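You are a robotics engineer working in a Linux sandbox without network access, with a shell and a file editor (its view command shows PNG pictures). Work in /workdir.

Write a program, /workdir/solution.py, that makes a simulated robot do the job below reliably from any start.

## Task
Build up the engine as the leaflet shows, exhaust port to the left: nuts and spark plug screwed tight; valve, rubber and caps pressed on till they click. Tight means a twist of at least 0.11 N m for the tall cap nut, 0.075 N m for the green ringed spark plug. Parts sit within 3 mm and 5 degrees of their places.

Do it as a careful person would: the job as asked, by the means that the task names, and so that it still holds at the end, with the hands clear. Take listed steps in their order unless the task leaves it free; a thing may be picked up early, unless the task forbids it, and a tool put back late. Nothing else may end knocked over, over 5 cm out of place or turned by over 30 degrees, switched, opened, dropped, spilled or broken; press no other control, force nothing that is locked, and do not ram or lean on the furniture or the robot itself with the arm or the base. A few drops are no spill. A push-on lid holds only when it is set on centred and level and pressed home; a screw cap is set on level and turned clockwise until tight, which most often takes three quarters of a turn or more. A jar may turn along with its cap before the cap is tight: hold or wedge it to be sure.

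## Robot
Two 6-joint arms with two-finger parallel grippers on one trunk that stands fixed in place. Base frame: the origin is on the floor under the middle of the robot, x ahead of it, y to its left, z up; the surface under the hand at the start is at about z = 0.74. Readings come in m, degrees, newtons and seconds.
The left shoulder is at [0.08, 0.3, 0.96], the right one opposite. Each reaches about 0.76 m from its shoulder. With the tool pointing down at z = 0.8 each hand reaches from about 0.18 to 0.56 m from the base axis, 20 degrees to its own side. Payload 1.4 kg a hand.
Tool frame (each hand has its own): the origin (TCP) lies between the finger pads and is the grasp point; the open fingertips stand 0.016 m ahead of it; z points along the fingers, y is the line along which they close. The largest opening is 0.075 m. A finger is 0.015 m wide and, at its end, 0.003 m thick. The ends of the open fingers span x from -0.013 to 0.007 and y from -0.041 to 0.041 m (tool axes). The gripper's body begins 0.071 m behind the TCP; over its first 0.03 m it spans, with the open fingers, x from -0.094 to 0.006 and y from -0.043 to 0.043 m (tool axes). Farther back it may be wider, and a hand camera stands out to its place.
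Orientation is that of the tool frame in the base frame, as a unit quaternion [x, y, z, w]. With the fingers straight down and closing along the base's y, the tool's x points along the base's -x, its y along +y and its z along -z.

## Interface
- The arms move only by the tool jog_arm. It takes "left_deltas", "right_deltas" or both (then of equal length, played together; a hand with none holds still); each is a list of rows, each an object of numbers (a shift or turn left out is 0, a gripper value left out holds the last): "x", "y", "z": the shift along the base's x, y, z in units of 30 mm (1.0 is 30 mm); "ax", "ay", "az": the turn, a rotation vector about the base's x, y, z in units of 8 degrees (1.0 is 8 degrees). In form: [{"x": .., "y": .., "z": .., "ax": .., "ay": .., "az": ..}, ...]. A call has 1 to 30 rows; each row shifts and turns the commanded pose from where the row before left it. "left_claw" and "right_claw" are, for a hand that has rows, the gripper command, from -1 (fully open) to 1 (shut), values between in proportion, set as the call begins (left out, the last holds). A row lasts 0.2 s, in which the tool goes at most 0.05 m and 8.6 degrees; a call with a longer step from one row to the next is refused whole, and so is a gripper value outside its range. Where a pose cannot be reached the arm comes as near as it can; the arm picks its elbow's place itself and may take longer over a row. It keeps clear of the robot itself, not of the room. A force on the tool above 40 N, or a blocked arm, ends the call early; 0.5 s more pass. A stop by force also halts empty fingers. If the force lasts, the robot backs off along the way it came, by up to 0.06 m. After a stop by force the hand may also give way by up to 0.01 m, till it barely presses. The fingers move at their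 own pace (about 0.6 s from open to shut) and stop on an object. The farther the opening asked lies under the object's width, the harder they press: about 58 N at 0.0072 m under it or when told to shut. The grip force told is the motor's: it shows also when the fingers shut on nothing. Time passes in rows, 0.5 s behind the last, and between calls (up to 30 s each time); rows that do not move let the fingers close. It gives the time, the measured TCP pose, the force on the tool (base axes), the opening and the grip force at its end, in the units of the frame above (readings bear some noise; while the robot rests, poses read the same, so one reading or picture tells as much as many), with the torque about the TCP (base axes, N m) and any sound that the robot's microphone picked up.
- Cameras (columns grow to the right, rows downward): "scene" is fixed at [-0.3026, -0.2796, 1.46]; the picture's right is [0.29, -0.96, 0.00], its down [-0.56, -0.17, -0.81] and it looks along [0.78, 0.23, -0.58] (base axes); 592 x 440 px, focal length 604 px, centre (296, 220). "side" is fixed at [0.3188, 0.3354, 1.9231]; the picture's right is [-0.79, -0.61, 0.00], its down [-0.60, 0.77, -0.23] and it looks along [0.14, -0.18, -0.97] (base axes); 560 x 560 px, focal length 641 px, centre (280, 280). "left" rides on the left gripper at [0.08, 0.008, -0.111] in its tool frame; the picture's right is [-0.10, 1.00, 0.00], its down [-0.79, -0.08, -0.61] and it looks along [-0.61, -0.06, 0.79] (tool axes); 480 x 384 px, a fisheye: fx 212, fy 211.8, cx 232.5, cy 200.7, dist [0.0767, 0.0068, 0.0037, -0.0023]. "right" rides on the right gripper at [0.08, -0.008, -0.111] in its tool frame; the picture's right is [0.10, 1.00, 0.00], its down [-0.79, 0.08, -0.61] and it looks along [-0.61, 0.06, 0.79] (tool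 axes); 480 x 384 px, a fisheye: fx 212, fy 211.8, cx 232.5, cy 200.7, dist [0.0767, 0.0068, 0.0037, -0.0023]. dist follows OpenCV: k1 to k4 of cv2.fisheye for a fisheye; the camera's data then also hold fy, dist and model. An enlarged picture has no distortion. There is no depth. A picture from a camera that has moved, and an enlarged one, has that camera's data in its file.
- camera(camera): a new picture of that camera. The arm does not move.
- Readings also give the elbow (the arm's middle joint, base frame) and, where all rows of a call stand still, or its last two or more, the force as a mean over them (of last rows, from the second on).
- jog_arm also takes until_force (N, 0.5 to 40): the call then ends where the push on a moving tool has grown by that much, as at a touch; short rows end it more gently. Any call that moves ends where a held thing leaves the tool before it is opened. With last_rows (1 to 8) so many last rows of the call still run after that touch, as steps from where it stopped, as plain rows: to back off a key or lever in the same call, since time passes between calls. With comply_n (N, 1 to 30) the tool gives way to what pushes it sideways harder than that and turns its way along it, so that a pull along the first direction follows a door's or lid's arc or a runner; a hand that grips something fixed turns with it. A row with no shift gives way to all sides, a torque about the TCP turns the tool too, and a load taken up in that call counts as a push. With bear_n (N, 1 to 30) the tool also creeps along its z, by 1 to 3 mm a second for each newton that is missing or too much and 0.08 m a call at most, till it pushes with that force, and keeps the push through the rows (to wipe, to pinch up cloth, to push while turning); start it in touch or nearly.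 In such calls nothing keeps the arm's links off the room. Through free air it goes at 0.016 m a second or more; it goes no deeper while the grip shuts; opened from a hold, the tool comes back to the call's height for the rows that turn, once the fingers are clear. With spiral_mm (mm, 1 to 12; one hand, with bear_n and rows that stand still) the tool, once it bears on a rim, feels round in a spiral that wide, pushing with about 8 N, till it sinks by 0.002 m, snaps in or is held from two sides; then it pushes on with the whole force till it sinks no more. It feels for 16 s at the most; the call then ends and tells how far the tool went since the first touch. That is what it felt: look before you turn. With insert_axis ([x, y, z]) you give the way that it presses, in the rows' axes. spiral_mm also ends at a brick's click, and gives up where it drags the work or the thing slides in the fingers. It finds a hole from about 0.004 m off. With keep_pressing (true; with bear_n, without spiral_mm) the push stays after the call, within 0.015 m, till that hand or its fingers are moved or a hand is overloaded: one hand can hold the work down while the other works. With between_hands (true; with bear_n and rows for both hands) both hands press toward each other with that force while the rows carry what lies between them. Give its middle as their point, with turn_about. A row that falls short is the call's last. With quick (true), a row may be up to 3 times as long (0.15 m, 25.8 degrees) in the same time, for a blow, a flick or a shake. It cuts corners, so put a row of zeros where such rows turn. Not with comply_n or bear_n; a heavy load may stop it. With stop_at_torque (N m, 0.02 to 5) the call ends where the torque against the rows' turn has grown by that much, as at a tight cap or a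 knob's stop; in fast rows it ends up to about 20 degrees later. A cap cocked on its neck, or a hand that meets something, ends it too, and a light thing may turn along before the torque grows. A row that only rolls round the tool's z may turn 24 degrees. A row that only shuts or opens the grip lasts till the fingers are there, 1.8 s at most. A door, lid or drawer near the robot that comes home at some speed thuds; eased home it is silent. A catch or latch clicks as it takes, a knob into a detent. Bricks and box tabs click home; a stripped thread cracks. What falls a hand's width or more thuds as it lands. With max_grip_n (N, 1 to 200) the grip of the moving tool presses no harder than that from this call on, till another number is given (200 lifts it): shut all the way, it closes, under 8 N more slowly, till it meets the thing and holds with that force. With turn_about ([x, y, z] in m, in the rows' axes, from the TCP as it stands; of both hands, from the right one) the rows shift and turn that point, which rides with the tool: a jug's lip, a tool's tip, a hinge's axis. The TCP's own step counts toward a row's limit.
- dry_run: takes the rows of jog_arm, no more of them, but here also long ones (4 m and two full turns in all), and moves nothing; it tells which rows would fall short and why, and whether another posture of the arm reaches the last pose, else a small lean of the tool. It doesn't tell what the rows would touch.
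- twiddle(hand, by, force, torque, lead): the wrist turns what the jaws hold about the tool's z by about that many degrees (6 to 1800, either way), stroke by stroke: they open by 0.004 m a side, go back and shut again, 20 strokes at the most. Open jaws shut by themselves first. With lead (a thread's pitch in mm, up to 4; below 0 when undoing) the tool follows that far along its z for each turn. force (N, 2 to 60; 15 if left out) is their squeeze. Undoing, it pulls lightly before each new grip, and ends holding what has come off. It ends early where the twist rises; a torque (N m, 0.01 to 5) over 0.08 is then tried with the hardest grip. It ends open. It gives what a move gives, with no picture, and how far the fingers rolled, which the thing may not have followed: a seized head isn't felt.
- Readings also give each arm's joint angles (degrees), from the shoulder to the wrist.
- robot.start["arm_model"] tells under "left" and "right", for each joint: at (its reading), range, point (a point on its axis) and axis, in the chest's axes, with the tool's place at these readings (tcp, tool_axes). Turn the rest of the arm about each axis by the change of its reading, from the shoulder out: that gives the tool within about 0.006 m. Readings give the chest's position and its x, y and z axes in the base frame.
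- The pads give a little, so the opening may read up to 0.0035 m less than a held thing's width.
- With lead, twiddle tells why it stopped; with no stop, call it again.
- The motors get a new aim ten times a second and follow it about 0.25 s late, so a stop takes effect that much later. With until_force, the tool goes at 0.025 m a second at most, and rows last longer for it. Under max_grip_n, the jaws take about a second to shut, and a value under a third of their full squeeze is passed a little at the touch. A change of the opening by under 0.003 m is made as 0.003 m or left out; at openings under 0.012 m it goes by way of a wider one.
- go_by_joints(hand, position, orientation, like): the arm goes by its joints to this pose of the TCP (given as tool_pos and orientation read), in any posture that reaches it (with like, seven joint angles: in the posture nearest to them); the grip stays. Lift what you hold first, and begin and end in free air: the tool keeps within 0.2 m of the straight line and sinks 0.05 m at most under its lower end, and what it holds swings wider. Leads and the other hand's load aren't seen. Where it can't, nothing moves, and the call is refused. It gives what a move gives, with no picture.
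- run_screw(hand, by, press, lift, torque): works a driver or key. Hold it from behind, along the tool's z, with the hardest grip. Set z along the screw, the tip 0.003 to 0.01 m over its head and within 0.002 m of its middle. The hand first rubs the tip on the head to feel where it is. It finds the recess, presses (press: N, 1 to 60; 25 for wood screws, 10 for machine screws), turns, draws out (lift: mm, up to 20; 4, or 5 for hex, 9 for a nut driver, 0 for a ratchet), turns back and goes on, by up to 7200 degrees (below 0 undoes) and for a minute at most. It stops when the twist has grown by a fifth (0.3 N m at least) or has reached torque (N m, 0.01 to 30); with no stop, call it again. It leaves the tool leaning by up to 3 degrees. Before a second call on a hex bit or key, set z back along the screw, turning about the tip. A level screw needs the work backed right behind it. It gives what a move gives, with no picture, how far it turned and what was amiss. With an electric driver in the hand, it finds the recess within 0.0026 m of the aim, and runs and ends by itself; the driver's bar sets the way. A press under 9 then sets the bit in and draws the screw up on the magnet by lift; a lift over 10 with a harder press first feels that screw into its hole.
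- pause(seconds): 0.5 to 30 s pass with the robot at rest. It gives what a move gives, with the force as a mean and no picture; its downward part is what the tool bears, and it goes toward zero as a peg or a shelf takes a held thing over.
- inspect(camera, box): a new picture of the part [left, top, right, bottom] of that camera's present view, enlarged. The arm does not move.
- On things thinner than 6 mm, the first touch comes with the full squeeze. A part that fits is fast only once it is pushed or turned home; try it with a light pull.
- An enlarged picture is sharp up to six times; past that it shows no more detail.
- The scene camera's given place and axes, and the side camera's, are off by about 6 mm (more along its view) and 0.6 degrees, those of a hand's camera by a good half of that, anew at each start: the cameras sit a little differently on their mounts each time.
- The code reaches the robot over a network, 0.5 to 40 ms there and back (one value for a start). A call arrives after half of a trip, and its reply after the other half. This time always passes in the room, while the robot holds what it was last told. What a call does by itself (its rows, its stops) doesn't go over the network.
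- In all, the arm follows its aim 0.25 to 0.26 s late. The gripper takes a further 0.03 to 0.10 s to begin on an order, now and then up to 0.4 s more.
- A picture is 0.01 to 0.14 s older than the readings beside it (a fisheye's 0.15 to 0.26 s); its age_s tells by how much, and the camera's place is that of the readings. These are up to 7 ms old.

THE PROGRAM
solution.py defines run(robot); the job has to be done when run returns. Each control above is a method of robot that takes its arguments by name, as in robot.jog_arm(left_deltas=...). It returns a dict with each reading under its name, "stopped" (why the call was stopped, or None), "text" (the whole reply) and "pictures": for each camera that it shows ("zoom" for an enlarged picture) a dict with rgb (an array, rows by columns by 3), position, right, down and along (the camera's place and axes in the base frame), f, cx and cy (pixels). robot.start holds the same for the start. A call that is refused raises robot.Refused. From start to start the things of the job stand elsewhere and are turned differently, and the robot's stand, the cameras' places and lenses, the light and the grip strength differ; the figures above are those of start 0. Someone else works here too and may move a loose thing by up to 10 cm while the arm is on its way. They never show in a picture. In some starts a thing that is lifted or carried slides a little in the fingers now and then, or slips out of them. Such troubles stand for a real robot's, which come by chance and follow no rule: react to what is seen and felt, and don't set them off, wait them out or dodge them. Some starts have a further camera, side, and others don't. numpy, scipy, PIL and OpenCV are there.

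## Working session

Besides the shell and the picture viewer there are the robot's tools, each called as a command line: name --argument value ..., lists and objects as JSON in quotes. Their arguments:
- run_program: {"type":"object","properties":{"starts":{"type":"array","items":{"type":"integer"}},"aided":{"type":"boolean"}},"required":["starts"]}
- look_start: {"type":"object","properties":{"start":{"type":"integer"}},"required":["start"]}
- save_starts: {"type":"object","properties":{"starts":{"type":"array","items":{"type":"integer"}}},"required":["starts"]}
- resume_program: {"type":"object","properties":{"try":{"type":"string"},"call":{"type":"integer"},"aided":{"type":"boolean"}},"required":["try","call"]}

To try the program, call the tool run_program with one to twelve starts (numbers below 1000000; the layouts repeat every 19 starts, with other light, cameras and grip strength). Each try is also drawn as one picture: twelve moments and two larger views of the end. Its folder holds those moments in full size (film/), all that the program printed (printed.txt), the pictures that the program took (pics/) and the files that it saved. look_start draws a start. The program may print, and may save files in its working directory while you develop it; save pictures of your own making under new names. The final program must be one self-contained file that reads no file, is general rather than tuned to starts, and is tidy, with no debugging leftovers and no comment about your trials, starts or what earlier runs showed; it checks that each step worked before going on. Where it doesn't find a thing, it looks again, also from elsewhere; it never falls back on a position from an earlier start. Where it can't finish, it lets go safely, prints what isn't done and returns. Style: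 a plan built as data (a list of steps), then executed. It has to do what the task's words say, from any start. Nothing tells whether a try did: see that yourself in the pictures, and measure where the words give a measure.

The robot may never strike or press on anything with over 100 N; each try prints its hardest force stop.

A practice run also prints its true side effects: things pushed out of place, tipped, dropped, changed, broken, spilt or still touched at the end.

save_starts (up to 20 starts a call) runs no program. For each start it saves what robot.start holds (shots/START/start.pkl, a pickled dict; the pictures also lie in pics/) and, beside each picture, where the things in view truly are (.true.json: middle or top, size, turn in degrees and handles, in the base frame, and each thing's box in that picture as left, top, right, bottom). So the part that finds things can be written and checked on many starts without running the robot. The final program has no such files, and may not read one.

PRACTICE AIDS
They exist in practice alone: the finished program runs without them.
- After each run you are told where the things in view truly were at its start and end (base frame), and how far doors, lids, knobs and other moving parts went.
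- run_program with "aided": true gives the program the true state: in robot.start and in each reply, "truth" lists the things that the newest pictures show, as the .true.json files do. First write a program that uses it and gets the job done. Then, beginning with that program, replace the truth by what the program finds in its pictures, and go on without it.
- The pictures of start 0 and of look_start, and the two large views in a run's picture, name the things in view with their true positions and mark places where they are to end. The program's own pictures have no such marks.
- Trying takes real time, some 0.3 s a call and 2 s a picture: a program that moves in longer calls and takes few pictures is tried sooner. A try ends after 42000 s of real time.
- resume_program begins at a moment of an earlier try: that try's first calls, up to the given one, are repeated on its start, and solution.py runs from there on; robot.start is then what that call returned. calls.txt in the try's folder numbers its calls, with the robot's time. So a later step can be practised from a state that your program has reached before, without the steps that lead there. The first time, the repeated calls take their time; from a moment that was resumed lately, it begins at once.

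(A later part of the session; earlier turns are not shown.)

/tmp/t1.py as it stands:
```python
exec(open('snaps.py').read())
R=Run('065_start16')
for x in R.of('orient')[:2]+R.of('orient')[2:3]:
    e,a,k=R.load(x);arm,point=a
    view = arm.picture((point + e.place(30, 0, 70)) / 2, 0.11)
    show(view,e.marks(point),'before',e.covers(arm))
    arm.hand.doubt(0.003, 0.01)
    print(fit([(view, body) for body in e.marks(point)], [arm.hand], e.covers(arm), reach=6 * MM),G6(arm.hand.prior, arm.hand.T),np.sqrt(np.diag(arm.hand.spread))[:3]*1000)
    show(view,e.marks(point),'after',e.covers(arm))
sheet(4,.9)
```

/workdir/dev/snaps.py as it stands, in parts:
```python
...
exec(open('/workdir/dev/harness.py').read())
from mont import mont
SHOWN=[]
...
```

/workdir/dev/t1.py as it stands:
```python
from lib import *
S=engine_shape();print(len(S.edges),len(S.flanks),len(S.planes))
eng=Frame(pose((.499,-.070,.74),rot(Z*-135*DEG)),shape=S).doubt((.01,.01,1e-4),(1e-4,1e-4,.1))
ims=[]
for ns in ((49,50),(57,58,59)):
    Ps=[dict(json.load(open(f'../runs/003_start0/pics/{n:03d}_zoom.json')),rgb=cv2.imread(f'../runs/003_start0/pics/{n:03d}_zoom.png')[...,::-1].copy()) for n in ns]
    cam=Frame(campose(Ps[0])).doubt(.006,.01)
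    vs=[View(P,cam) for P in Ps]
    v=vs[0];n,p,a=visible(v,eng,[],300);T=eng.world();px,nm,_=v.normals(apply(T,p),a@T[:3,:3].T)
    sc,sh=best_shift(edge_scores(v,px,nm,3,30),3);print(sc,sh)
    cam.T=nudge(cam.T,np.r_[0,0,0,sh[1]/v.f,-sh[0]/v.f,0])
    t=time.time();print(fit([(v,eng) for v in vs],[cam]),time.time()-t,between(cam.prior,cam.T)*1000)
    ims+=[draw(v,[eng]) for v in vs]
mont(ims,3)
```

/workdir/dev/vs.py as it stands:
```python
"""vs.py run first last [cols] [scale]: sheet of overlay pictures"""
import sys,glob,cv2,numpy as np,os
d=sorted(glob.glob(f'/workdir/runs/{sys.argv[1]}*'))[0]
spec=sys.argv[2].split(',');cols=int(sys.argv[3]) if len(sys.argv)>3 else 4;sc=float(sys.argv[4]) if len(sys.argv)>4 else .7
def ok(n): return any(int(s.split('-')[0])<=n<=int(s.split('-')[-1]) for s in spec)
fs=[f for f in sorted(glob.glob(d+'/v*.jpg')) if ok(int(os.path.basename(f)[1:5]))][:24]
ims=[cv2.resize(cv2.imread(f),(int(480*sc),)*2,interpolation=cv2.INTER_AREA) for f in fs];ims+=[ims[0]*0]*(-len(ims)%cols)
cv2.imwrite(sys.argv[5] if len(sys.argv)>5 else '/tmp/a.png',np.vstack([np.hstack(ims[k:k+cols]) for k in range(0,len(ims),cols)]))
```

View /tmp/a.png

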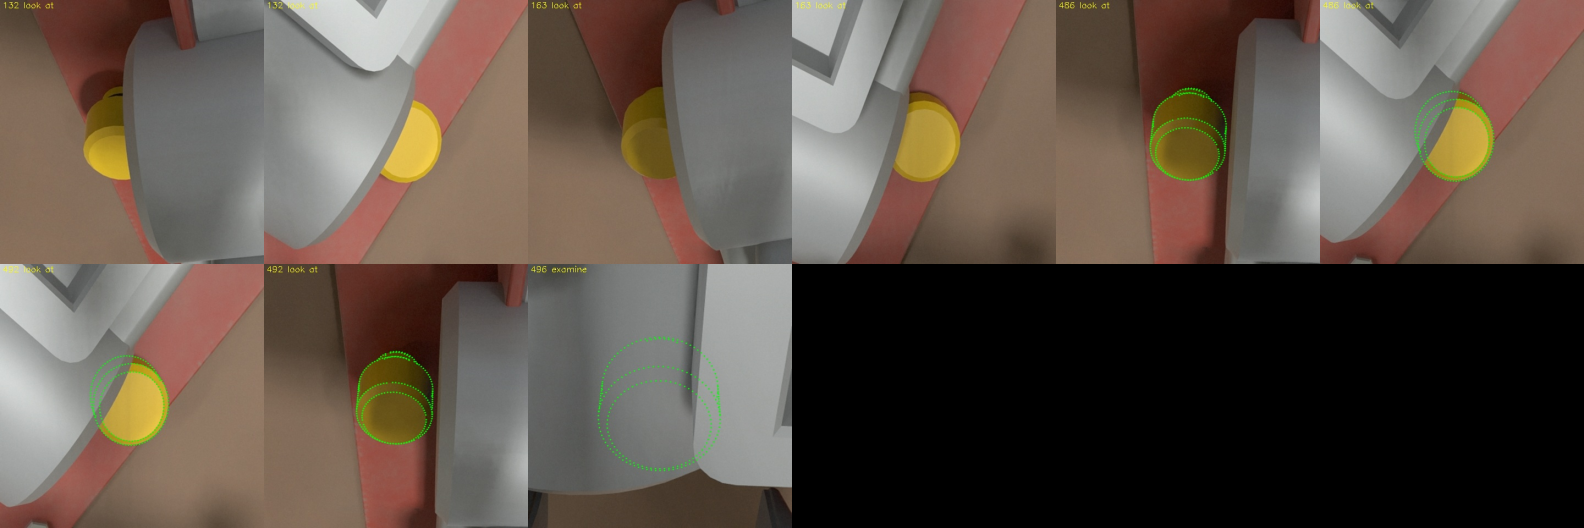

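```bash
cd /workdir/dev; sed -i 's/^from mont import mont$/sys.path.insert(0,"\/workdir\/dev")/' snaps.py; python3 /tmp/t1.py; sed -n '/^class Eyes/,$p' ../src/f_start.py
```

```text
[(0.9172603264693856, 350), (0.914790799893927, 176)] [ 2.06  0.13 -1.42  0.07  0.34  0.21] [0.12 0.14 0.21]
[(0.8622965522918168, 350), (0.0, 0)] [-0.78 -0.27 -0.55  0.17  0.25  0.1 ] [0.26 0.25 0.26]
[(0.7950091322574849, 350), (1.0, 7)] [-3.06 -0.96  3.82  0.02 -0.43 -0.09] [0.29 0.3  0.31]
class Eyes:
    """What the two hand cameras find out about the arms and the engine."""

    def __init__(self, robot):
        self.robot, self.room = robot, Room()
        self.arms = [Arm(robot, side, self.room) for side in ("left", "right")]
        self.arms[0].other, self.arms[1].other = self.arms[::-1]
        self.engine, self.sightings = None, []

    def place(self, x, y, z=0.0):
        """A point given in mm in the engine's frame."""
        return apply(self.engine.T, np.array([x, y, z]) * MM)

    def set_engine(self, engine):
        """Stand the engine level on the bench; the bench's walls go with it."""
        engine.T = pose((*engine.T[:2, 3], TABLE), rot(Z * heading(engine.T[:3, 0])))
        self.engine = self.room.engine = engine
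        right, back = engine.T[:3, 0], engine.T[:3, 1]
        self.room.walls = np.array([np.r_[right, -right @ apply(engine.T, (*BENCH[0], 0))],
                                    np.r_[-back, back @ apply(engine.T, (*BENCH[1], 0))]])

    def wide_views(self):
        for arm in self.arms:
            yield arm.picture(np.array([0.48, 0.3 * arm.linkage.foot[1], TABLE]), 0.24)
        for name, picture in self.robot.start["pictures"].items():
            if name not in ("left", "right"):
                twice = {key: 2 * picture[key] for key in ("f", "cx", "cy")}
                twice["rgb"] = cv2.resize(picture["rgb"], None, fx=2, fy=2, interpolation=cv2.INTER_CUBIC)
                axes = rot(rotvec(np.c_[picture["right"], picture["down"], picture["along"]]))
                yield View(twice, Frame(pose(picture["position"], axes)))
        for swivel in (25, 0, 50, -20):
            for arm in self.arms:
                yaw = -math.copysign(swivel * DEG, arm.linkage.foot[1])
                spot = arm.linkage.foot * [1, 1, 0] + 0.28 * compass(yaw) + 1.06 * Z
                arm.travel(arm.postures(pose(spot, stance(yaw, 20 * DEG)))[0], rest=3)
                yield arm.picture(spot * [1, 1, 0] + 0.15 * compass(yaw) + TABLE * Z, 0.24)
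                arm.park()

    def find_engine(self):
        best = None, 0.0
        for count, view in enumerate(self.wide_views()):
            best = max(best, spot_engine(view), key=lambda found: found[1])
            if best[1] > 0.8 or (best[1] > 0.7 and count > 2):
                return best[0]
        if best[1] < 0.5:
            raise Trouble("the engine is not to be seen")
        return best[0]

    def covers(self, arm):
        """What may hide things from an arm's camera."""
        return [body for body in self.room.bodies if body.name != "unknown"] + arm.other.cover()

    def sight(self, arm, rough=False):
        """Take a picture of the engine and learn from it where the hand is. Tells whether that worked."""
        view = arm.picture(self.place(45, 0, 80), 0.15)
        arm.hand.doubt(0.03 if rough else 0.004, 0.08 if rough else 0.02)
        match = lock(view, self.engine, arm.hand, self.covers(arm), *((8, 24) if rough else (0, 8)))
        if match < 0.7:
            arm.read(arm.reply)
            return False
        self.sightings.append((arm.linkage, arm.q, arm.slack, inv(self.engine.T) @ arm.hand.T, arm.hand.spread / 8))
        return True

    def study(self, arm, views=7):
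        """Look at the engine from postures that tell most about the arm's errors."""
        target, done = self.place(45, 0, 70), 0
        for _ in range(2 * views):
            postures = arm.viewpoints(target, (0.27, 0.36), (35, 90))[0]
            postures = postures[thinned(len(postures), 150)]
            doubts = []
            for q in postures:
                influence = arm.linkage.influence(q, np.zeros(6))[1] * np.array([1, 1, 1, 0.15, 0.15, 0.15])[:, None]
                doubts.append(math.log(np.trace(influence @ arm.linkage.spread @ influence.T))
                              - (0.35 if done else 3) * norm((q - arm.q) * JOINT_COST))
            for q in postures[np.argsort(doubts)[::-1]]:
                if norm(q - arm.q) > 0.3 and arm.free(q[None]) > 0.025 and (done > 1 or arm.linkage.true(q)[2][2, 3] > 1.01):
                    arm.travel(q, rest=3)
                    break
            if self.sight(arm, rough=done < 3):
                done += 1
                calibrate(self.sightings, self.engine, True)
                self.set_engine(self.engine)
                arm.read(arm.reply)
            if done == views:
                return
        if done < 4:
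            raise Trouble(f"the {arm.side} camera does not make out the engine")

    def get_bearings(self):
        """Lift the hands, find the engine and learn the errors of the arms and cameras."""
        for arm in self.arms:
            arm.glide(pose(arm.hand.T[:3, 3] + [-0.01, 0, 0.13], stance(0.0, 8 * DEG)), step=0.03)
            if not find_mount(arm):
                arm.glide(shifted(arm.hand.T, [-0.04, 0, 0.02]), step=0.03)
                find_mount(arm)
            arm.jaws(0.06)
        self.set_engine(self.find_engine())
        self.room.bodies = [self.engine, Body("unknown", unknown_shape(), np.eye(4), self.engine)]
        for arm in self.arms:
            arm.other.park()
            self.study(arm)
```

View /tmp/a.png

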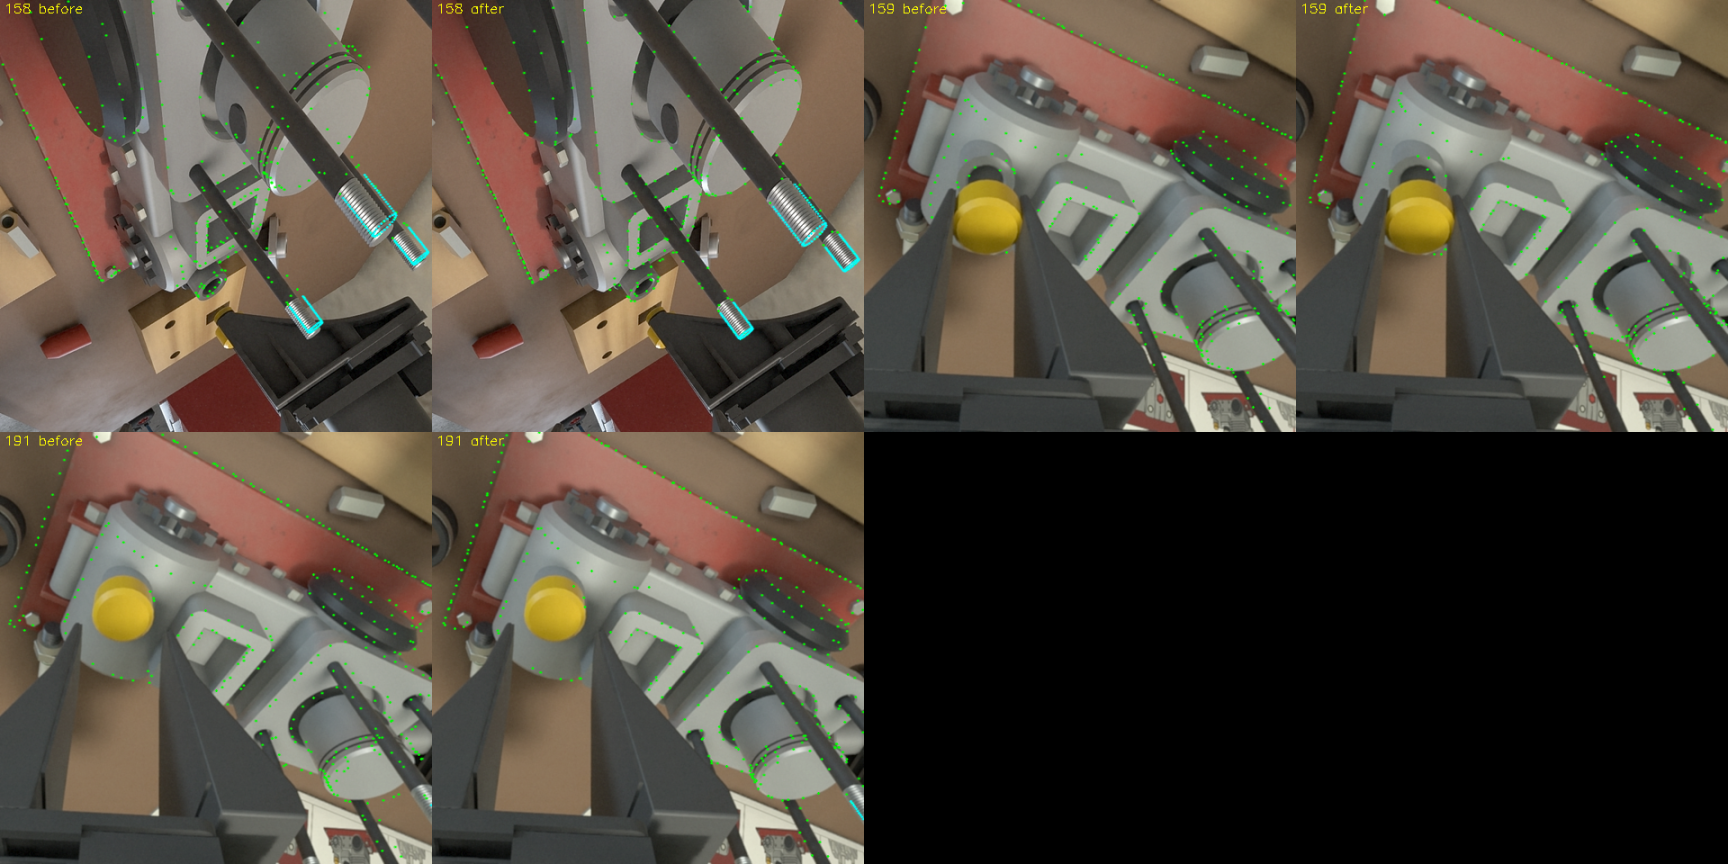

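```bash
cd /workdir/runs; for d in 064_start1 064_start16 064_start4 065_start9 058_start9; do echo $d; awk '/plan rubber/,/done 3/' $d/log.txt | grep "lowered\|press\|standing\|sink" | cut -c1-110; done; echo; sed -n '/^179 plan valve/,/^226/p' 065_start1/log.txt | grep -v "step\|settle" | cut -c1-150;  cd ../dev; python3 vs.py 065_start1 183-192,271-299,340-352,383-383 6 0.55
```

```text
064_start1
269   sink 12.39 short 5.16
270   sink 12.39 short -1.34
272 lowered [ 0.07  0.25 -8.07 -0.34  2.08  0.  ]
274 press 12 2 [ 0.44  0.39  2.29 -0.44  2.02 -7.6 ] t: 362.5
275 press 20 2 [ 0.5   0.43  2.13 -0.44  2.05 -7.6 ] t: 364.4
276 press 28 3 [-0.46  0.21  0.86 -0.44  2.11 -7.6 ] t: 366.4 / heard: snap
281 standing 0.36 True
064_start16
346   sink 12.61 short 5.45
347   sink 12.61 short 4.98
349 lowered [-0.31  0.03 -1.78  0.22  1.03  0.  ]
362   sink 13.11 short 1.21
364 lowered [-0.55  0.14 -5.49 -0.57  1.89 -0.  ]
366 press 12 2 [ 0.59  0.82  3.03 -0.62  1.91 -6.9 ] t: 462.6 / stops so far: 1, the hardest at 41 N
367 press 20 2 [ 0.7   0.94  3.03 -0.59  1.87 -6.94] t: 464.5 / stops so far: 1, the hardest at 41 N
368 press 28 3 [-0.23  1.28  1.55 -0.48  2.12 -6.89] t: 467.0 / heard: snap / stops so far: 1, the hardest at 
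373 standing 0.25 True
064_start4
384   sink 12.91 short 5.62
385   sink 12.91 short -1.77
387 lowered [ 0.54  0.27 -8.31  0.    1.28  0.  ]
389 press 12 2 [ 1.17 -0.98  2.37  0.    1.22 -2.44] t: 471.3
390 press 20 2 [ 1.43 -1.04  2.25 -0.01  1.21 -2.45] t: 473.6
391 press 28 3 [ 0.72 -0.54  0.75  0.14  1.47 -2.55] t: 476.0 / heard: snap
396 standing 0.28 True
065_start9
320   sink 10.67 short -0.68
322 lowered [-0.46 -0.1  -5.5  -0.28  1.38  0.  ]
324 press 12 2 [-0.12 -0.26  2.52 -0.3   1.52 -0.27] t: 382.6 / stops so far: 2, the hardest at 44 N
325 press 20 2 [ 0.11 -0.26  2.48 -0.31  1.48 -0.27] t: 384.7 / stops so far: 2, the hardest at 44 N
326 press 28 2 [ 0.31 -0.19  2.38 -0.3   1.45 -0.27] t: 387.2 / stops so far: 2, the hardest at 44 N
327 press 36 3 [-0.38 -0.35  0.82 -0.36  1.7  -0.3 ] t: 389.8 / heard: snap / stops so far: 2, the hardest at 
332 standing 0.34 True
058_start9

179 plan valve 0.92 [('right', 'hold 74 lean 24', 'skew 0', 40, [0.09, -0.0, 0.06], 1.0)]
182 level [0. 0. 0. 0. 0. 0.]
183 examine valve 0.93 [-0.04  0.25  0.59 -0.04  0.12  0.01]
185 examine valve 0.05 [ 1.45 -0.62  2.36  0.13  0.15 -0.92]
187 examine valve 0.08 [ 1.86 -1.19  5.17  0.42  0.12 -3.99]
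190 grip 0.00 of 26.00 23.30 [ 0.23 -0.46 -1.22  0.19 -0.13 -0.05]
valve: the fingers have missed the valve
CK call 192 t 226 cpu 43 trouble
198 look at valve []
226 look at valve [(array([-1.  , -2.87,  0.16, -0.59, -0.05, -0.28]), 1.18)]
```

View /tmp/a.png

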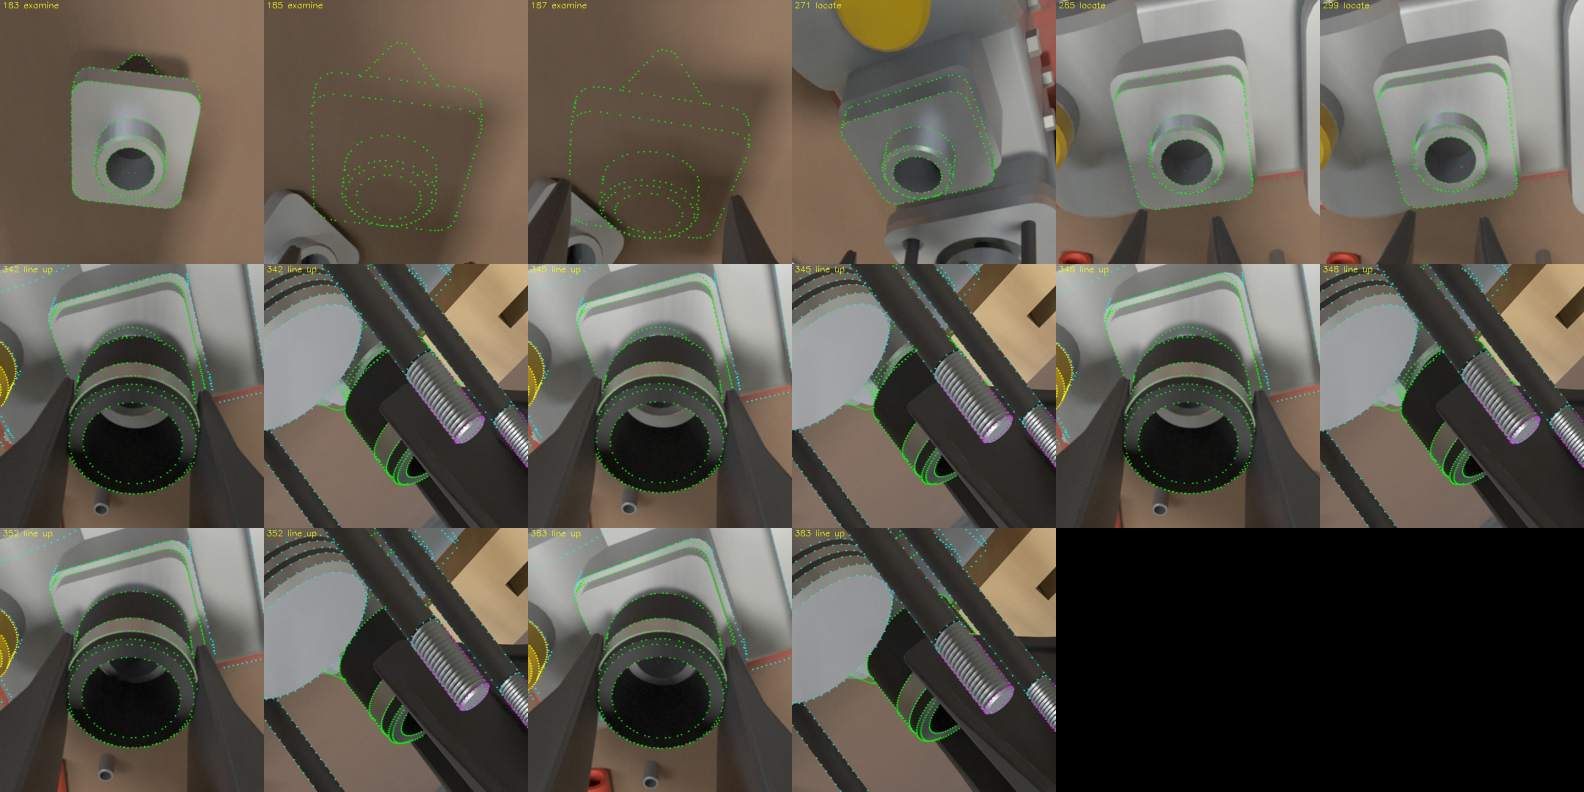

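```bash
cd /workdir/runs; sed -n '/done 3 rubber/,$p' 065_start9/log.txt | grep "^CK\|^[a-z ]*: \|lowered\|plan \|grip\|standing\|put down\|bed\|watched F" | cut -c1-220; sed -n '/done 11/,$p' 065_start9/log.txt | grep -v "step\|settle" | cut -c1-140 | head -50
```

```text
CK call 332 t 395 cpu 52 done 3 rubber
339 plan dowel 1.42 [('right', 'hold 23 lean 42', 'skew 0', 24, [0.03, 0.03, 0.09], 1.0)]
350 grip 8.50 of 10.00 37.80 [ 0.46 -0.94 -0.22  0.1  -0.01 -0.05]
367 lowered [-0.44 -0.07 -9.08 -1.34  1.34 -0.  ]
CK call 371 t 448 cpu 54 placed dowel
373 standing 0.51 False
CK call 373 t 448 cpu 54 done 4 dowel
380 plan dowel 3.29 [('left', 'hold 61 lean 48', 'skew 0', 24, [-0.03, -0.03, 0.09], 1.0)]
391 grip 8.80 of 10.00 37.50 [-0.2  -0.22  0.34 -0.65  0.73 -0.71]
415 lowered [-0.65 -0.26 -4.25 -0.11 -1.43 -0.  ]
CK call 419 t 507 cpu 57 placed dowel
421 standing 0.17 False
CK call 421 t 507 cpu 57 done 5 dowel
428 plan base gasket 1.31 [('right', 'hold 22 lean 18', 'skew 0', 31, [0.0, -0.0, 0.14], 1.0)]
440 grip 15.80 of 17.23 17.20 [ 0.53 -0.66 -1.24 -0.1   0.13  0.03]
460 lowered [-0.79 -0.72 -8.03 -0.62  2.11  0.15]
CK call 481 t 572 cpu 62 placed base gasket
483 standing 0.18 False
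CK call 483 t 572 cpu 62 done 6 base gasket
502 plan barrel 3.50 [('left', 'hold 83 lean 24', 'skew 0', 42, [-0.24, -0.0, 0.0], 1.0), ('right', 'hold 72 lean 48', 'skew 0', 43, [0.0, -0.0, 0.08], 1.0)]
513 grip 27.20 of 27.95 51.80 [ 0.27 -0.08  0.89 -0.39 -0.21  0.21]
520 put down True [-9.48 -0.62 -0.93  0.17  1.87  0.04]
533 plan barrel 0.65 [('right', 'hold 71 lean 42', 'skew 0', 42, [0.0, -0.0, 0.08], 1.0)]
548 grip 28.50 of 28.28 52.10 [ 0.9  -1.21 -0.88  0.26 -0.34  0.4 ]
571 lowered [-0.83 -0.3  -7.61 -0.42  1.24  0.05]
593 lowered [ 0.22 -0.66 -3.46 -0.5   0.63 -0.28]
626 lowered [-0.67 -0.26 -0.96 -1.06  1.7   0.15]
643 lowered [-0.37 -0.46 -5.64 -0.6   0.7   0.43]
646 bed [ 0.32  0.02 -0.12 -0.11  0.17 -0.07]
CK call 649 t 750 cpu 81 placed barrel
651 standing 0.47 False
CK call 651 t 750 cpu 81 done 7 barrel
658 plan head gasket 2.44 [('left', 'hold 11 lean 42', 'skew 0', 33, [0.0, -0.0, 0.16], 1.0)]
670 grip 18.00 of 18.71 18.40 [-0.45  0.03 -0.39 -0.05  0.04  0.06]
699 lowered [-0.3   0.21 -7.37  2.31  1.17 -0.49]
CK call 703 t 807 cpu 84 placed head gasket
705 standing 0.35 False
CK call 705 t 807 cpu 85 done 8 head gasket
712 plan head 0.85 [('left', 'hold 13 lean 54', 'skew 0', 47, [-0.0, -0.0, 0.16], 1.0)]
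723 grip 34.80 of 33.20 52.10 [ 0.5   0.27  0.44 -0.72  0.6  -0.22]
753 lowered [-0.31 -0.02 -6.25  1.86  0.78 -0.47]
756 bed [-0.73 -0.25  0.1  -0.21 -0.12  0.29]
CK call 759 t 870 cpu 89 placed head
761 standing -0.19 False
CK call 761 t 870 cpu 90 done 9 head
768 plan washer 3.20 [('right', 'hold 25 lean 36', 'skew 0', 30, [0.03, 0.03, 0.18], 1.0)]
782 grip 15.00 of 16.00 36.70 [-0.84  0.49 -0.07 -0.34 -0.28  1.12]
802 lowered [ 0.02 -0.76 -3.03  0.2   0.34 -0.  ]
CK call 805 t 924 cpu 95 placed washer
807 standing -0.36 False
CK call 807 t 924 cpu 96 done 10 washer
814 plan washer 2.46 [('right', 'hold 24 lean 30', 'skew 0', 30, [-0.03, -0.03, 0.18], 1.0)]
825 grip 14.00 of 16.00 38.80 [ 0.1  -0.95 -0.47  0.18  0.18 -0.65]
829 watched False
839 lowered [-0.31 -1.17 -3.23 -1.21  0.58  0.  ]
CK call 842 t 972 cpu 102 placed washer
844 standing -0.36 False
CK call 844 t 972 cpu 102 done 11 washer
852 plan washer 2.89 [('right', 'hold 24 lean 30', 'skew 0', 30, [0.03, -0.03, 0.18], 1.0)]
washer: the right arm was stopped: out of reach
CK call 857 t 992 cpu 108 trouble
869 plan washer 3.51 [('right', 'hold 21 lean 12', 'skew 0', 30, [0.03, -0.03, 0.18], 1.0)]
880 grip 15.00 of 16.00 36.90 [-0.51  0.46 -0.59  0.02  0.12 -1.38]
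884 watched False
894 lowered [-0.29  0.43 -1.34  0.22  0.92  0.  ]
903 lowered [-0.27  0.05 -1.68 -0.67  0.58  0.  ]
912 lowered [-0.07  0.32 -1.39  0.07  0.66  0.  ]
washer: the washer does not go on
CK call 913 t 1052 cpu 117 trouble
921 put down False [-0.55 -2.05  2.7  -0.12 -0.4  -0.27]
930 plan washer 2.95 [('right', 'hold 41 lean 42', 'skew 0', 30, [0.03, -0.03, 0.18], 1.0)]
944 grip 14.70 of 16.00 37.90 [ 0.13 -1.39  0.29 -0.12 -0.25 -0.14]
995 lowered [ 0.45 -1.86  0.71 -0.09 -0.87 -0.  ]
1041 lowered [ 0.66 -1.78  1.56  0.76 -0.48 -0.  ]
1054 lowered [-0.21 -0.15  1.11  0.32 -0.02 -0.  ]
washer: the washer does not go on
CK call 1055 t 1166 cpu 132 trouble
1062 put down False [ 3.8  -0.99  1.85 -0.57 -0.64  0.29]
CK call 844 t 972 cpu 102 done 11 washer
852 look at washer [(array([ 0.21,  0.78, -0.06, -0.06,  0.09, 90.04]), 1.11)]
852 plan washer 2.89 [('right', 'hold 24 lean 30', 'skew 0', 30, [0.03, -0.03, 0.18], 1.0)]
855 level [-1.17 -0.77 -0.33 -0.34  0.01 -0.04]
856 examine washer 0.99 [-0.04 -0.69  0.17 -0.07 -0.06 -0.02]
washer: the right arm was stopped: out of reach
CK call 857 t 992 cpu 108 trouble
869 look at washer [(array([ 0.79, -0.17, -0.17,  0.03,  0.04,  0.02]), 1.15)]
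869 plan washer 3.51 [('right', 'hold 21 lean 12', 'skew 0', 30, [0.03, -0.03, 0.18], 1.0)]
872 level [-0.96 -0.4   0.29 -0.19 -0.02  0.07]
873 examine washer 0.96 [-0.68 -0.11 -0.18 -0.01  0.05  6.01]
875 examine washer 0.97 [  0.48   0.43   0.73  -0.09   0.02 -11.99]
877 examine washer 0.95 [ 0.07  0.27 -0.03  0.08 -0.   -0.  ]
880 grip 15.00 of 16.00 36.90 [-0.51  0.46 -0.59  0.02  0.12 -1.38]
882 load washer 0.95 [-0.29 -0.04  0.15 -0.17 -0.1   0.05] opening 15.00
884 load washer 0.96 [-0.12  0.03  0.19  0.12  0.03 -0.04] opening 15.00
884 watched False
885 orient right [-0.24 -0.24  0.97 -0.23 -0.08  0.02]
886 load washer 0.95 [ 0.01 -0.01  0.01  0.    0.21 -0.  ] opening 15.00
888 line up [0.97 0.95 0.91] [-0.08  0.48 -1.11] part [-0.06  0.05 -0.04 -0.01 -0.31  0.01] sd [1.17 0.21 1.22]
888 off [ 0.97 -0.99] height 4.87 [-0.02 -1.17  0.01]
890 line up [0.98 0.94 0.89] [0.12 0.02 0.08] part [ 0.01 -0.05  0.12 -0.01 -0.01  0.01] sd [1.17 0.21 1.22]
890 off [ 0.84 -0.58] height 4.70 [-0.28 -0.79  0.01]
892 line up [0.98 0.93 0.9 ] [ 0.14 -0.03 -0.09] part [-0.03  0.05 -0.05 -0.04 -0.04  0.03] sd [1.17 0.22 1.23]
892 off [ 0.12 -0.53] height 4.68 [-0.29 -0.66  0.01]
893   sink 9.18 short 1.77
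894 line up [0.97 0.94 0.9 ] [ 0.04 -0.02  0.89] part [-0.03 -0.01  0.06 -0.05 -0.03  0.04] sd [1.17 0.21 1.23]
894 lowered [-0.29  0.43 -1.34  0.22  0.92  0.  ]
896 orient right [-0.53  0.09 -0.59 -0.12  0.1  -0.2 ]
897 load washer 0.96 [-0.03 -0.02  0.1   0.03  0.16 -0.02] opening 15.00
899 line up [0.97 0.95 0.91] [0.13 0.04 0.08] part [-0.04  0.05  0.02 -0.03 -0.18  0.03] sd [1.16 0.21 1.22]
899 off [0.89 1.86] height 7.23 [ 0.36 -0.85  0.01]
901 line up [0.98 0.96 0.93] [ 0.02  0.17 -0.27] part [ 0.03 -0.03 -0.02  0.01  0.18 -0.01] sd [1.17 0.21 1.22]
901 off [ 0.07 -0.  ] height 7.12 [ 0.59 -0.47  0.01]
902   sink 11.62 short 1.91
903 line up [0.95 0.98 0.9 ] [ 0.19 -0.03  0.65] part [-0.02 -0.01 -0.    0.06 -0.04 -0.05] sd [1.17 0.22 1.23]
903 lowered [-0.27  0.05 -1.68 -0.67  0.58  0.  ]
905 orient right [-0.07 -0.17 -0.18 -0.11  0.03  0.03]
906 load washer 0.95 [ 0.06 -0.02 -0.06  0.03  0.2  -0.01] opening 15.00
908 line up [0.97 0.95 0.89] [-0.16  0.38 -0.63] part [-0.    0.05 -0.11 -0.07 -0.11  0.06] sd [1.17 0.22 1.22]
908 off [ 2.06 -0.33] height 6.57 [ 0.21 -1.04  0.01]
910 line up [0.98 0.96 0.89] [ 0.34 -0.24  0.05] part [ 0.02  0.01 -0.01  0.   -0.06 -0.  ] sd [1.17 0.22 1.22]
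910 off [-0.02 -0.45] height 6.67 [ 0.04 -0.58  0.01]
911   sink 11.17 short 2.09
912 line up [0.98 0.97 0.92] [-0.18  0.01  0.47] part [-0.03 -0.05  0.11  0.05 -0.24 -0.04] sd [1.17 0.21 1.23]
912 lowered [-0.07  0.32 -1.39  0.07  0.66  0.  ]
washer: the washer does not go on
CK call 913 t 1052 cpu 117 trouble
918 load washer 1.00 [ 0.07 -0.   -0.07 -0.09  0.39  0.04] opening 15.00
919 level [0. 0. 0. 0. 0. 0.]
```

```bash
cd /workdir/runs; grep "^85[4-8] " 065_start9/replies.txt | cut -c1-420; cat 06[45]_*/replies.txt | grep -v "stopped=None" | cut -c1-330 | head; cat 06[45]_*/replies.txt | grep "out of reach" | cut -c1-400; cat ../src/gr_finder.py
```

```text
854 jog_arm {'right_deltas': 13} stopped=None | t: 990.0 / right joints allow a turn about the tool's z of: [30.0, -210.0] / stops so far: 2, the hardest at 44 N
855 inspect {'camera': 'right', 'box': [98.16975834954002, 0.0, 377.205244110889, 288.06103831985797]} stopped=None | 1.13 times; it has an f, cx and cy of its own
856 inspect {'camera': 'right', 'box': [210.4828483815468, 74.84637618012806, 275.42096948800605, 134.59686378902893]} stopped=None | 6.64 times; it has an f, cx and cy of its own
857 jog_arm {'right_deltas': 10} stopped=None | t: 992.1 / right hand out of reach, approached as far as the arm can: row 7 (row 7: the arm would meet the robot's body; short by 0.003 m and 0.0 degrees) / right joints allow a turn about the tool's z of: [30.0, 0.0] / stops so far: 2, the hardest at 44 N
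858 jog_arm {'left_deltas': 5} stopped=None | t: 993.6 / left joints allow a turn about the tool's z of: [150.0, -150.0] / stops so far: 2, the hardest at 44 N
247 jog_arm {'right_deltas': 12} stopped=stopped in row 7 (right hand): the force on the tool passed its limit at 41 N (the readings are from after the stop); the commanded pose is now the measured one | t: 318.3 / right joints allow a turn about the tool's z of: [110.0, -130.0] / stops so far: 1, the hardest at 41 N / stopped i
433 jog_arm {'right_deltas': 3} stopped=stopped in row 3 (right hand): the arm was blocked (hand on something outside); the commanded pose is now the measured one | t: 568.3 / right joints allow a turn about the tool's z of: [20.0, -210.0] / stops so far: 2, the hardest at 41 N / stopped in row 3 (right hand): the arm was blocke
741 jog_arm {'left_deltas': 8} stopped=stopped in row 4 (left hand): the held thing left the tool; the commanded pose is now the measured one | t: 1013.4 / left joints allow a turn about the tool's z of: [200.0, -40.0] / stops so far: 2, the hardest at 41 N / stopped in row 4 (left hand): the held thing left the tool; the comman
239 jog_arm {'right_deltas': 10} stopped=stopped in row 5 (right hand): the force on the tool passed its limit at 40 N (the readings are from after the stop); the commanded pose is now the measured one | t: 269.7 / right joints allow a turn about the tool's z of: [110.0, -130.0] / stops so far: 1, the hardest at 40 N / stopped i
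206 jog_arm {'right_deltas': 12} stopped=stopped in row 7 (right hand): the arm was blocked (hand on something outside); the commanded pose is now the measured one | t: 247.7 / right joints allow a turn about the tool's z of: [130.0, -110.0] / stops so far: 1 / stopped in row 7 (right hand): the arm was blocked (hand on somethin
221 jog_arm {'right_deltas': 14} stopped=stopped in row 7 (right hand): the force on the tool passed its limit at 44 N (the readings are from after the stop); the commanded pose is now the measured one | t: 263.5 / right joints allow a turn about the tool's z of: [130.0, -110.0] / stops so far: 2, the hardest at 44 N / stopped i
715 jog_arm {'right_deltas': 30} stopped=None | t: 962.9 / right hand out of reach, approached as far as the arm can: row 27 (row 27: the arm would meet the other arm; short by 0.039 m and 6.0 degrees) / right joints allow a turn about the tool's z of: [20.0, -20.0] / stops so far: 2, the hardest at 41 N
756 jog_arm {'right_deltas': 30} stopped=None | t: 1037.4 / right hand out of reach, approached as far as the arm can: row 27 (row 27: the arm would meet the other arm; short by 0.012 m and 1.0 degrees) / right joints allow a turn about the tool's z of: [110.0, 0.0] / stops so far: 2, the hardest at 41 N
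759 jog_arm {'left_deltas': 1} stopped=None | t: 1041.2 / left hand out of reach, approached as far as the arm can: row 1 (row 1: the arm would meet the other arm; short by 0.021 m and 3.0 degrees) / left joints allow a turn about the tool's z of: [0.0, -150.0] / stops so far: 2, the hardest at 41 N
470 jog_arm {'right_deltas': 23} stopped=None | t: 541.2 / right hand out of reach, approached as far as the arm can: row 16 (row 16: the arm can't take that pose from this posture; short by 0.008 m and 2.0 degrees) / right joints allow a turn about the tool's z of: [0.0, 0.0] / stops so far: 1, the hardest at 40 N
857 jog_arm {'right_deltas': 10} stopped=None | t: 992.1 / right hand out of reach, approached as far as the arm can: row 7 (row 7: the arm would meet the robot's body; short by 0.003 m and 0.0 degrees) / right joints allow a turn about the tool's z of: [30.0, 0.0] / stops so far: 2, the hardest at 44 N


# ---------------------------------------------------------------- telling things by their colour and outline

# Redness, yellowness and brightness, each less that of the bench.
HUES = [("bench", 0, 0, -0.15), ("grey", -0.2, -0.15, 0), ("grey", -0.05, 0, -1.5), ("wood", 0.03, 0.21, 0.1),
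        ("wood", -0.02, 0.09, 0.65), ("yellow", 0.03, 0.5, 0), ("copper", 0.29, 0.33, 0), ("copper", 0.15, 0.15, 0.7),
        ("green", -0.6, 0.1, 0), ("red", 0.35, -0.08, -0.1), ("scarlet", 0.85, 0.1, -0.1)]
HUE_SCALE = np.array([9, 9, 1.3], np.float32)


def fill(canvas, pixels):
    outline = cv2.convexHull(np.round(np.clip(pixels, -2e4, 2e4) * 8).astype(np.int32))
    cv2.fillConvexPoly(canvas, outline, 1, shift=3)


def bench_tint(views, cells):
    """The commonest colour that these views show at points of the bench."""
    samples = []
    for view in views:
        shown = cells[view.inside(view.project(cells))]
        columns, rows = view.project(shown[unhidden(view.eye(), shown, view.covers)]).astype(int).T
        samples.append(tint(view.soft[rows, columns]))
    samples = np.vstack(samples)
    samples = samples[thinned(len(samples), 1500)]
    alike = np.linalg.norm(samples[:, None, :2] - samples[:, :2], axis=2) < 0.06
    warm = samples[:, :2].sum(1) > np.quantile(samples[:, :2].sum(1), 0.1) + 0.15
    return np.median(samples[alike[np.argmax(alike.sum(1) * (0.3 + warm))]], axis=0)


def hue_shares(rgb, bench):
    """For each named colour: how surely, out of 255, each pixel has it."""
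    colour, named = tint(rgb) - np.float32(bench), collections.defaultdict(float)
    apart = np.array([np.sum(((colour - np.float32(hue[1:])) * HUE_SCALE) ** 2, -1) for hue in HUES])
    shares = np.exp(apart.min(0) - apart)
    for hue, share in zip(HUES, shares / shares.sum(0)):
        named[hue[0]] += share
    return {name: np.uint8(255 * share + 0.5) for name, share in named.items()}


class Chart:
    """A view at half size, sorted by colour, with masks for what is accounted for."""

    def __init__(self, view, room):
        self.view = view
        self.shares = hue_shares(cv2.resize(view.soft, None, fx=0.5, fy=0.5, interpolation=cv2.INTER_AREA), view.arm.bench)
        self.masks = collections.defaultdict(self.blank)
        self.paint(self.masks["bench"], apply(room.engine.T, level(list(itertools.product(*zip(*BENCH))), 0)))
        for *centre, radius in view.limbs:
            self.paint(self.masks["blind"], centre + radius * 1.3 * np.vstack([np.eye(3), -np.eye(3)]))
        for body in view.covers + [room.trunk] + room.bodies:
            self.add(body)

    def blank(self):
        return np.zeros(self.shares["bench"].shape, np.uint8)

    def pixels(self, points):
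        return (self.view.project(points) - 0.5) / 2

    def paint(self, canvas, points):
        """Fill the outline of the convex solid with these corners, as far as it is ahead of the camera."""
        camera = self.view.frame.world()
        depth = (points - camera[:3, 3]) @ camera[:3, 2] - 0.01
        near, far = points[depth <= 0], points[depth > 0]
        share = depth[depth > 0, None] / (depth[depth > 0, None] - depth[depth <= 0])
        if len(far):
            cuts = far[:, None] + share[..., None] * (near - far[:, None])
            fill(canvas, self.pixels(np.vstack([far, cuts.reshape(-1, 3)])))

    def add(self, body):
        T = body.world()
        for corners, colour in zip(body.shape.hulls, body.shape.colours):
            self.paint(self.masks[colour if colour in ("wood", "red") else "blind"], apply(T, corners))

    def evidence(self, hues):
        """Up to 0.5 where a thing of these colours shows, down to -0.5 where it does not."""
        wide, narrow = ({name: change(self.masks[name], np.ones((5, 5), np.uint8)) for name in ("wood", "red", "blind")}
                        for change in (cv2.dilate, cv2.erode))
        share = sum(self.shares[hue] / 255 * (1 - wide.get(hue, 0)) for hue in hues)
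        if hues is GREY:
            share = share + self.shares["bench"] / 510 * (narrow["wood"] | narrow["red"])
        return np.where(wide["blind"] | (1 - self.masks["bench"]), -0.04, share - 0.5).astype(np.float32)

    def shows(self, points):
        """The share of the points that are in plain sight."""
        inside = self.view.inside(self.view.project(points))
        columns, rows = np.round(self.pixels(points[inside])).astype(int).T
        return np.sum(self.masks["blind"][rows, columns] == 0) / len(points)


class Finder:
    """Finds things in a set of views, and adds them to the room."""

    def __init__(self, room, views):
        self.room, self.charts = room, [Chart(view, room) for view in views]
        self.hands = list(dict.fromkeys(view.frame.parent for view in views))

    def add(self, body):
        self.room.bodies.append(body)
        for chart in self.charts:
            chart.add(body)

    def best_charts(self, point, radius, most=3):
        """The charts, one for each place of the camera, that show a ball best."""
        ring, worths = point + level(np.vstack([polygon(0.75 * radius, 8), [0, 0]]), 0), {}
        for chart in self.charts:
            share, view = chart.shows(ring), chart.view
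            worth = share ** 3 / max(view.pixel_size(point), radius / 100) * unit(view.eye() - point)[2]
            if share > 0.3 and worth > worths.get(view.frame.parent, (0,))[0]:
                worths[view.frame.parent] = worth, chart
        ranked = sorted(worths.values(), key=lambda item: -item[0])
        return [chart for worth, chart in ranked[:most] if worth > 0.2 * ranked[0][0]]

    def spots(self, sort, most):
        """Where there are patches of a sort's colour that could be a thing of that sort."""
        size, found = np.sort(sort.shape.high - sort.shape.low), []
        for chart in self.charts:
            patches = cv2.morphologyEx((chart.found > 0.1).astype(np.uint8), cv2.MORPH_OPEN, np.ones((2, 2), np.uint8))
            _, _, stats, middles = cv2.connectedComponentsWithStats(patches)
            for area, pixel in zip(stats[1:, 4], middles[1:] * 2 + 0.5):
                point = chart.view.on_level(pixel, TABLE + size[0] / 2)
                point = chart.view.on_level(pixel, self.room.floor(point[None])[0] + size[0] * 0.7)
                share = area * (2 * chart.view.pixel_size(point)) ** 2 / (size[1] * size[2])
                if 0.08 < share < 4 and area > 8:
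                    found.append((min(share, 0.5, 1 / share) / chart.view.pixel_size(point) ** 0.3, point))
        spots, points, worth = [], np.array([point for _, point in found]), np.array([worth for worth, _ in found])
        while len(spots) < most and worth.any():
            near = np.linalg.norm(points[:, None] - points, axis=2) < 0.004 + 0.4 * sort.shape.radius
            group = near[np.argmax(near @ worth * (worth > 0))] * worth
            spots.append(group @ points / group.sum())
            worth[group > 0] = 0
        return spots

    def weigh(self, charts, shape, poses, slack):
        """Shift each pose to where the shape's upper faces best cover its colour. Gives the areas and poses."""
        centre = np.mean([apply(T, shape.middle) for T in poses], 0)
        centre[2] = min(centre[2], TABLE + 0.045)
        cell = max(shape.radius / 16, 0.7 * MM)
        half, reach, patches, results = 26, math.ceil(slack / cell), [], []
        steps = np.arange(-half - reach, half + reach + 1) * cell
        grid = centre + np.stack(np.broadcast_arrays(steps, steps[:, None], 0.0), -1)
        for chart in charts:
            patch = cv2.remap(chart.found, chart.pixels(grid).astype(np.float32), None, cv2.INTER_LINEAR, borderValue=-0.04)
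            patches.append(patch * np.float32(unit(chart.view.eye() - centre)[2] * cell ** 2 / len(charts)))
        ends = np.cumsum([len(hull) for hull in shape.hulls])[:-1]
        for T in poses:
            corners, total = apply(T, shape.corners), 0
            upper = np.split(shape.distance(shape.corners + T[2, :3] * MM) > 0.3 * MM, ends)
            for chart, patch in zip(charts, patches):
                eye = chart.view.eye()
                flat = eye + (corners - eye) * (centre[2] - eye[2]) / np.minimum(corners[:, 2:] - eye[2], -0.02)
                whole, tops = np.zeros((2, 2 * half + 1, 2 * half + 1), np.uint8)
                for pixels, top in zip(np.split((flat - centre)[:, :2] / cell + half, ends), upper):
                    fill(whole, pixels)
                    if top.any():
                        fill(tops, pixels[top])
                total = total + cv2.matchTemplate(patch, np.float32(0.25 * whole + 0.75 * tops), cv2.TM_CCORR)
            area, shift = best_shift(total, cell)
            results.append((area, shifted(T, [*shift, 0])))
        return sorted(results, key=lambda result: -result[0])

    def candidates(self, charts, sort, spot):
        """The likeliest poses near a spot, each with the area that it accounts for and whether it lies flat."""
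        shape, step = sort.shape, (5 if sort.shape.radius > 0.05 else 10) * DEG

        def placed(rests, point, sink=0.0):
            poses = [shifted(T, point * [1, 1, 0]) for rest in rests for T in sort.turned(rest, step)]
            return [shifted(self.room.dropped(shape, T), (sort.lift - sink) * Z) for T in poses]

        def best(poses, slack):
            first = self.weigh(charts, shape, poses, slack)
            other = [item for item in first if angle(first[0][1][:3, 0] + 2 * first[0][1][:3, 2],
                                                     item[1][:3, 0] + 2 * item[1][:3, 2]) > 50 * DEG]
            return first[:1] + other[:1]

        found = []
        for rest in sort.rests:
            middle = spot
            for slack in (0.008 + 0.6 * shape.radius, 0.3 * shape.radius)[:1 + (shape.radius > 0.1)]:
                middle = apply(best(placed([rest], middle), slack)[0][1], shape.middle)
            for sink in {0.0, sort.lift}:
                found += [(area, T, True) for area, T in best(placed([rest], middle, sink), 0.2 * shape.radius)]
        middle = apply(max(found, key=lambda item: item[0])[1], shape.middle)
        floors = self.room.floor(middle + level(polygon(shape.radius, 12), 0))
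        if sort.slants and floors.max() > TABLE:
            found += [(area, T, False) for area, T in best(placed(sort.slants, middle), 0.3 * shape.radius)]
        if floors.max() > TABLE + 0.02:
            steep = [T for T in sort.rests + sort.slants if T[2, 2] > 0.7]
            for sink in (0.012, 0.027):
                found += [(area, T, False) for area, T in best(placed(steep, spot, sink), 0.6 * shape.radius)]
        return found

    def refine(self, charts, body, flat):
        """Fit a body's edges. Gives the share of them that were found, and their number."""
        views = [chart.view for chart in charts]
        hands, pairs = [view.frame.parent for view in views], [(view, body) for view in views]
        before, covers = [hand.T for hand in hands], self.room.bodies
        slack, tilt = 0.003 + 0.04 * body.shape.radius, (0.7 if flat else 8) * DEG
        body.doubt((slack, slack, 0.0003 if flat else 0.004), (tilt, tilt, 6 * DEG), np.eye(3))
        free = [body] + [hand.doubt(0.6 * MM, 1e-4) for hand in hands]
        fit(pairs, free, covers, slack, 200)
        results = np.array(fit(pairs, free, covers, MM, 200))
        for hand, T in zip(hands, before):
            hand.T = T
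        return results[:, 0] @ results[:, 1] / max(results[:, 1].sum(), 1), results[:, 1].mean()

    def clashes(self, body, others):
        inside = apply(body.T, (body.shape.skin[:, :3] + body.shape.middle) / 2)
        return any(np.mean(other.shape.distance(apply(inv(other.world()), inside)) < 0) > 0.05 for other in others)

    def judge(self, sort, spot, hint=None):
        """The best thing of a sort near a spot or at a hinted pose, or None."""
        charts, shape = self.best_charts(spot, sort.shape.radius), sort.shape
        if not charts:
            return None
        full = 0.35 * np.prod(np.sort(shape.high - shape.low)[1:])

        def tried(T, flat):
            body = Part(sort, T)
            match, count = self.refine(charts, body, flat)
            area = self.weigh(charts, shape, [body.T], 1e-6)[0][0] / full
            body.flat, body.merit = flat, 0.5 + (match - 0.5) * min(count / 50, 1) + 0.2 * np.clip(area, 0, 1.5) + 0.03 * flat
            body.support = (match - 0.4) * count ** 0.5 + 3 * area + 0.3 * flat
            trace('  cand', sort.name, apply(inv(self.room.engine.T), body.centre()) * 1000, angle(body.T[:3, 2], Z) / DEG, flat, area, match, count, body.merit, body.support)
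            return body

        found = self.candidates(charts, sort, spot) if hint is None else [(1.0, hint, True)]
        most = max(area for area, _, _ in found)
        bodies = [tried(T, flat) for area, T, flat in found if area > 0.25 * most > 0]
        solid = [body for body in self.room.bodies if body.name != "block"]
        bodies = [body for body in bodies if body.merit > 0.74 and not self.clashes(body, solid)]
        if bodies:
            best = max(bodies, key=lambda body: body.merit)
            twins = [best.T @ twin for twin in sort.twins]
            twins = [T for T in twins if not best.flat or any(abs(T[2, 2] - rest[2, 2]) < 0.1 for rest in sort.rests)]
            return max([best] + [tried(T, best.flat) for T in twins], key=lambda body: body.support)
        return None

    def find(self, wanted, hints=(), spots=None):
        """Look for things of sorts that share their colours; the list names a sort once for each thing.

        Hints are pairs of a sort and a pose at which it is likely to be. With spots, it looks only there."""
        wanted, found = list(wanted), []
        for chart in self.charts:
            chart.found = chart.evidence(wanted[0].hues)
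        results = [self.judge(sort, apply(T, sort.shape.middle), T) for sort, T in hints if sort in wanted]
        results += [self.judge(sort, spot) for sort in dict.fromkeys(wanted)
                    for spot in spots or self.spots(sort, 2 + 2 * len(wanted))]
        for body in sorted(filter(None, results), key=lambda body: -body.merit):
            if not self.clashes(body, found):
                trace(' found', body.name, apply(inv(self.room.engine.T), body.centre()) * 1000, angle(body.T[:3, 2], Z) / DEG, body.merit, body.kind in wanted)
            if body.kind in wanted and not self.clashes(body, found):
                wanted.remove(body.kind)
                found.append(body)
                self.add(body)
        return found

    def align(self, bodies):
        """Make the places of the camera agree with each other on the big things."""
        engine = self.room.engine
        pairs = [(chart.view, body) for body in [engine] + bodies
                 for chart in self.best_charts(body.centre(), 0.7 * body.shape.radius, len(self.hands))]
        free = [hand.doubt(1.5 * MM, 0.25 * DEG) for hand in self.hands]
        for body in bodies:
            body.T = pose((*body.T[:2, 3], TABLE), rot(Z * heading(body.T[:3, 0])))
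            free.append(body.doubt((0.003, 0.003, 1e-5), (1e-5, 1e-5, 0.02)))
        fit(pairs, free, self.room.bodies, 4 * MM, 250)
```

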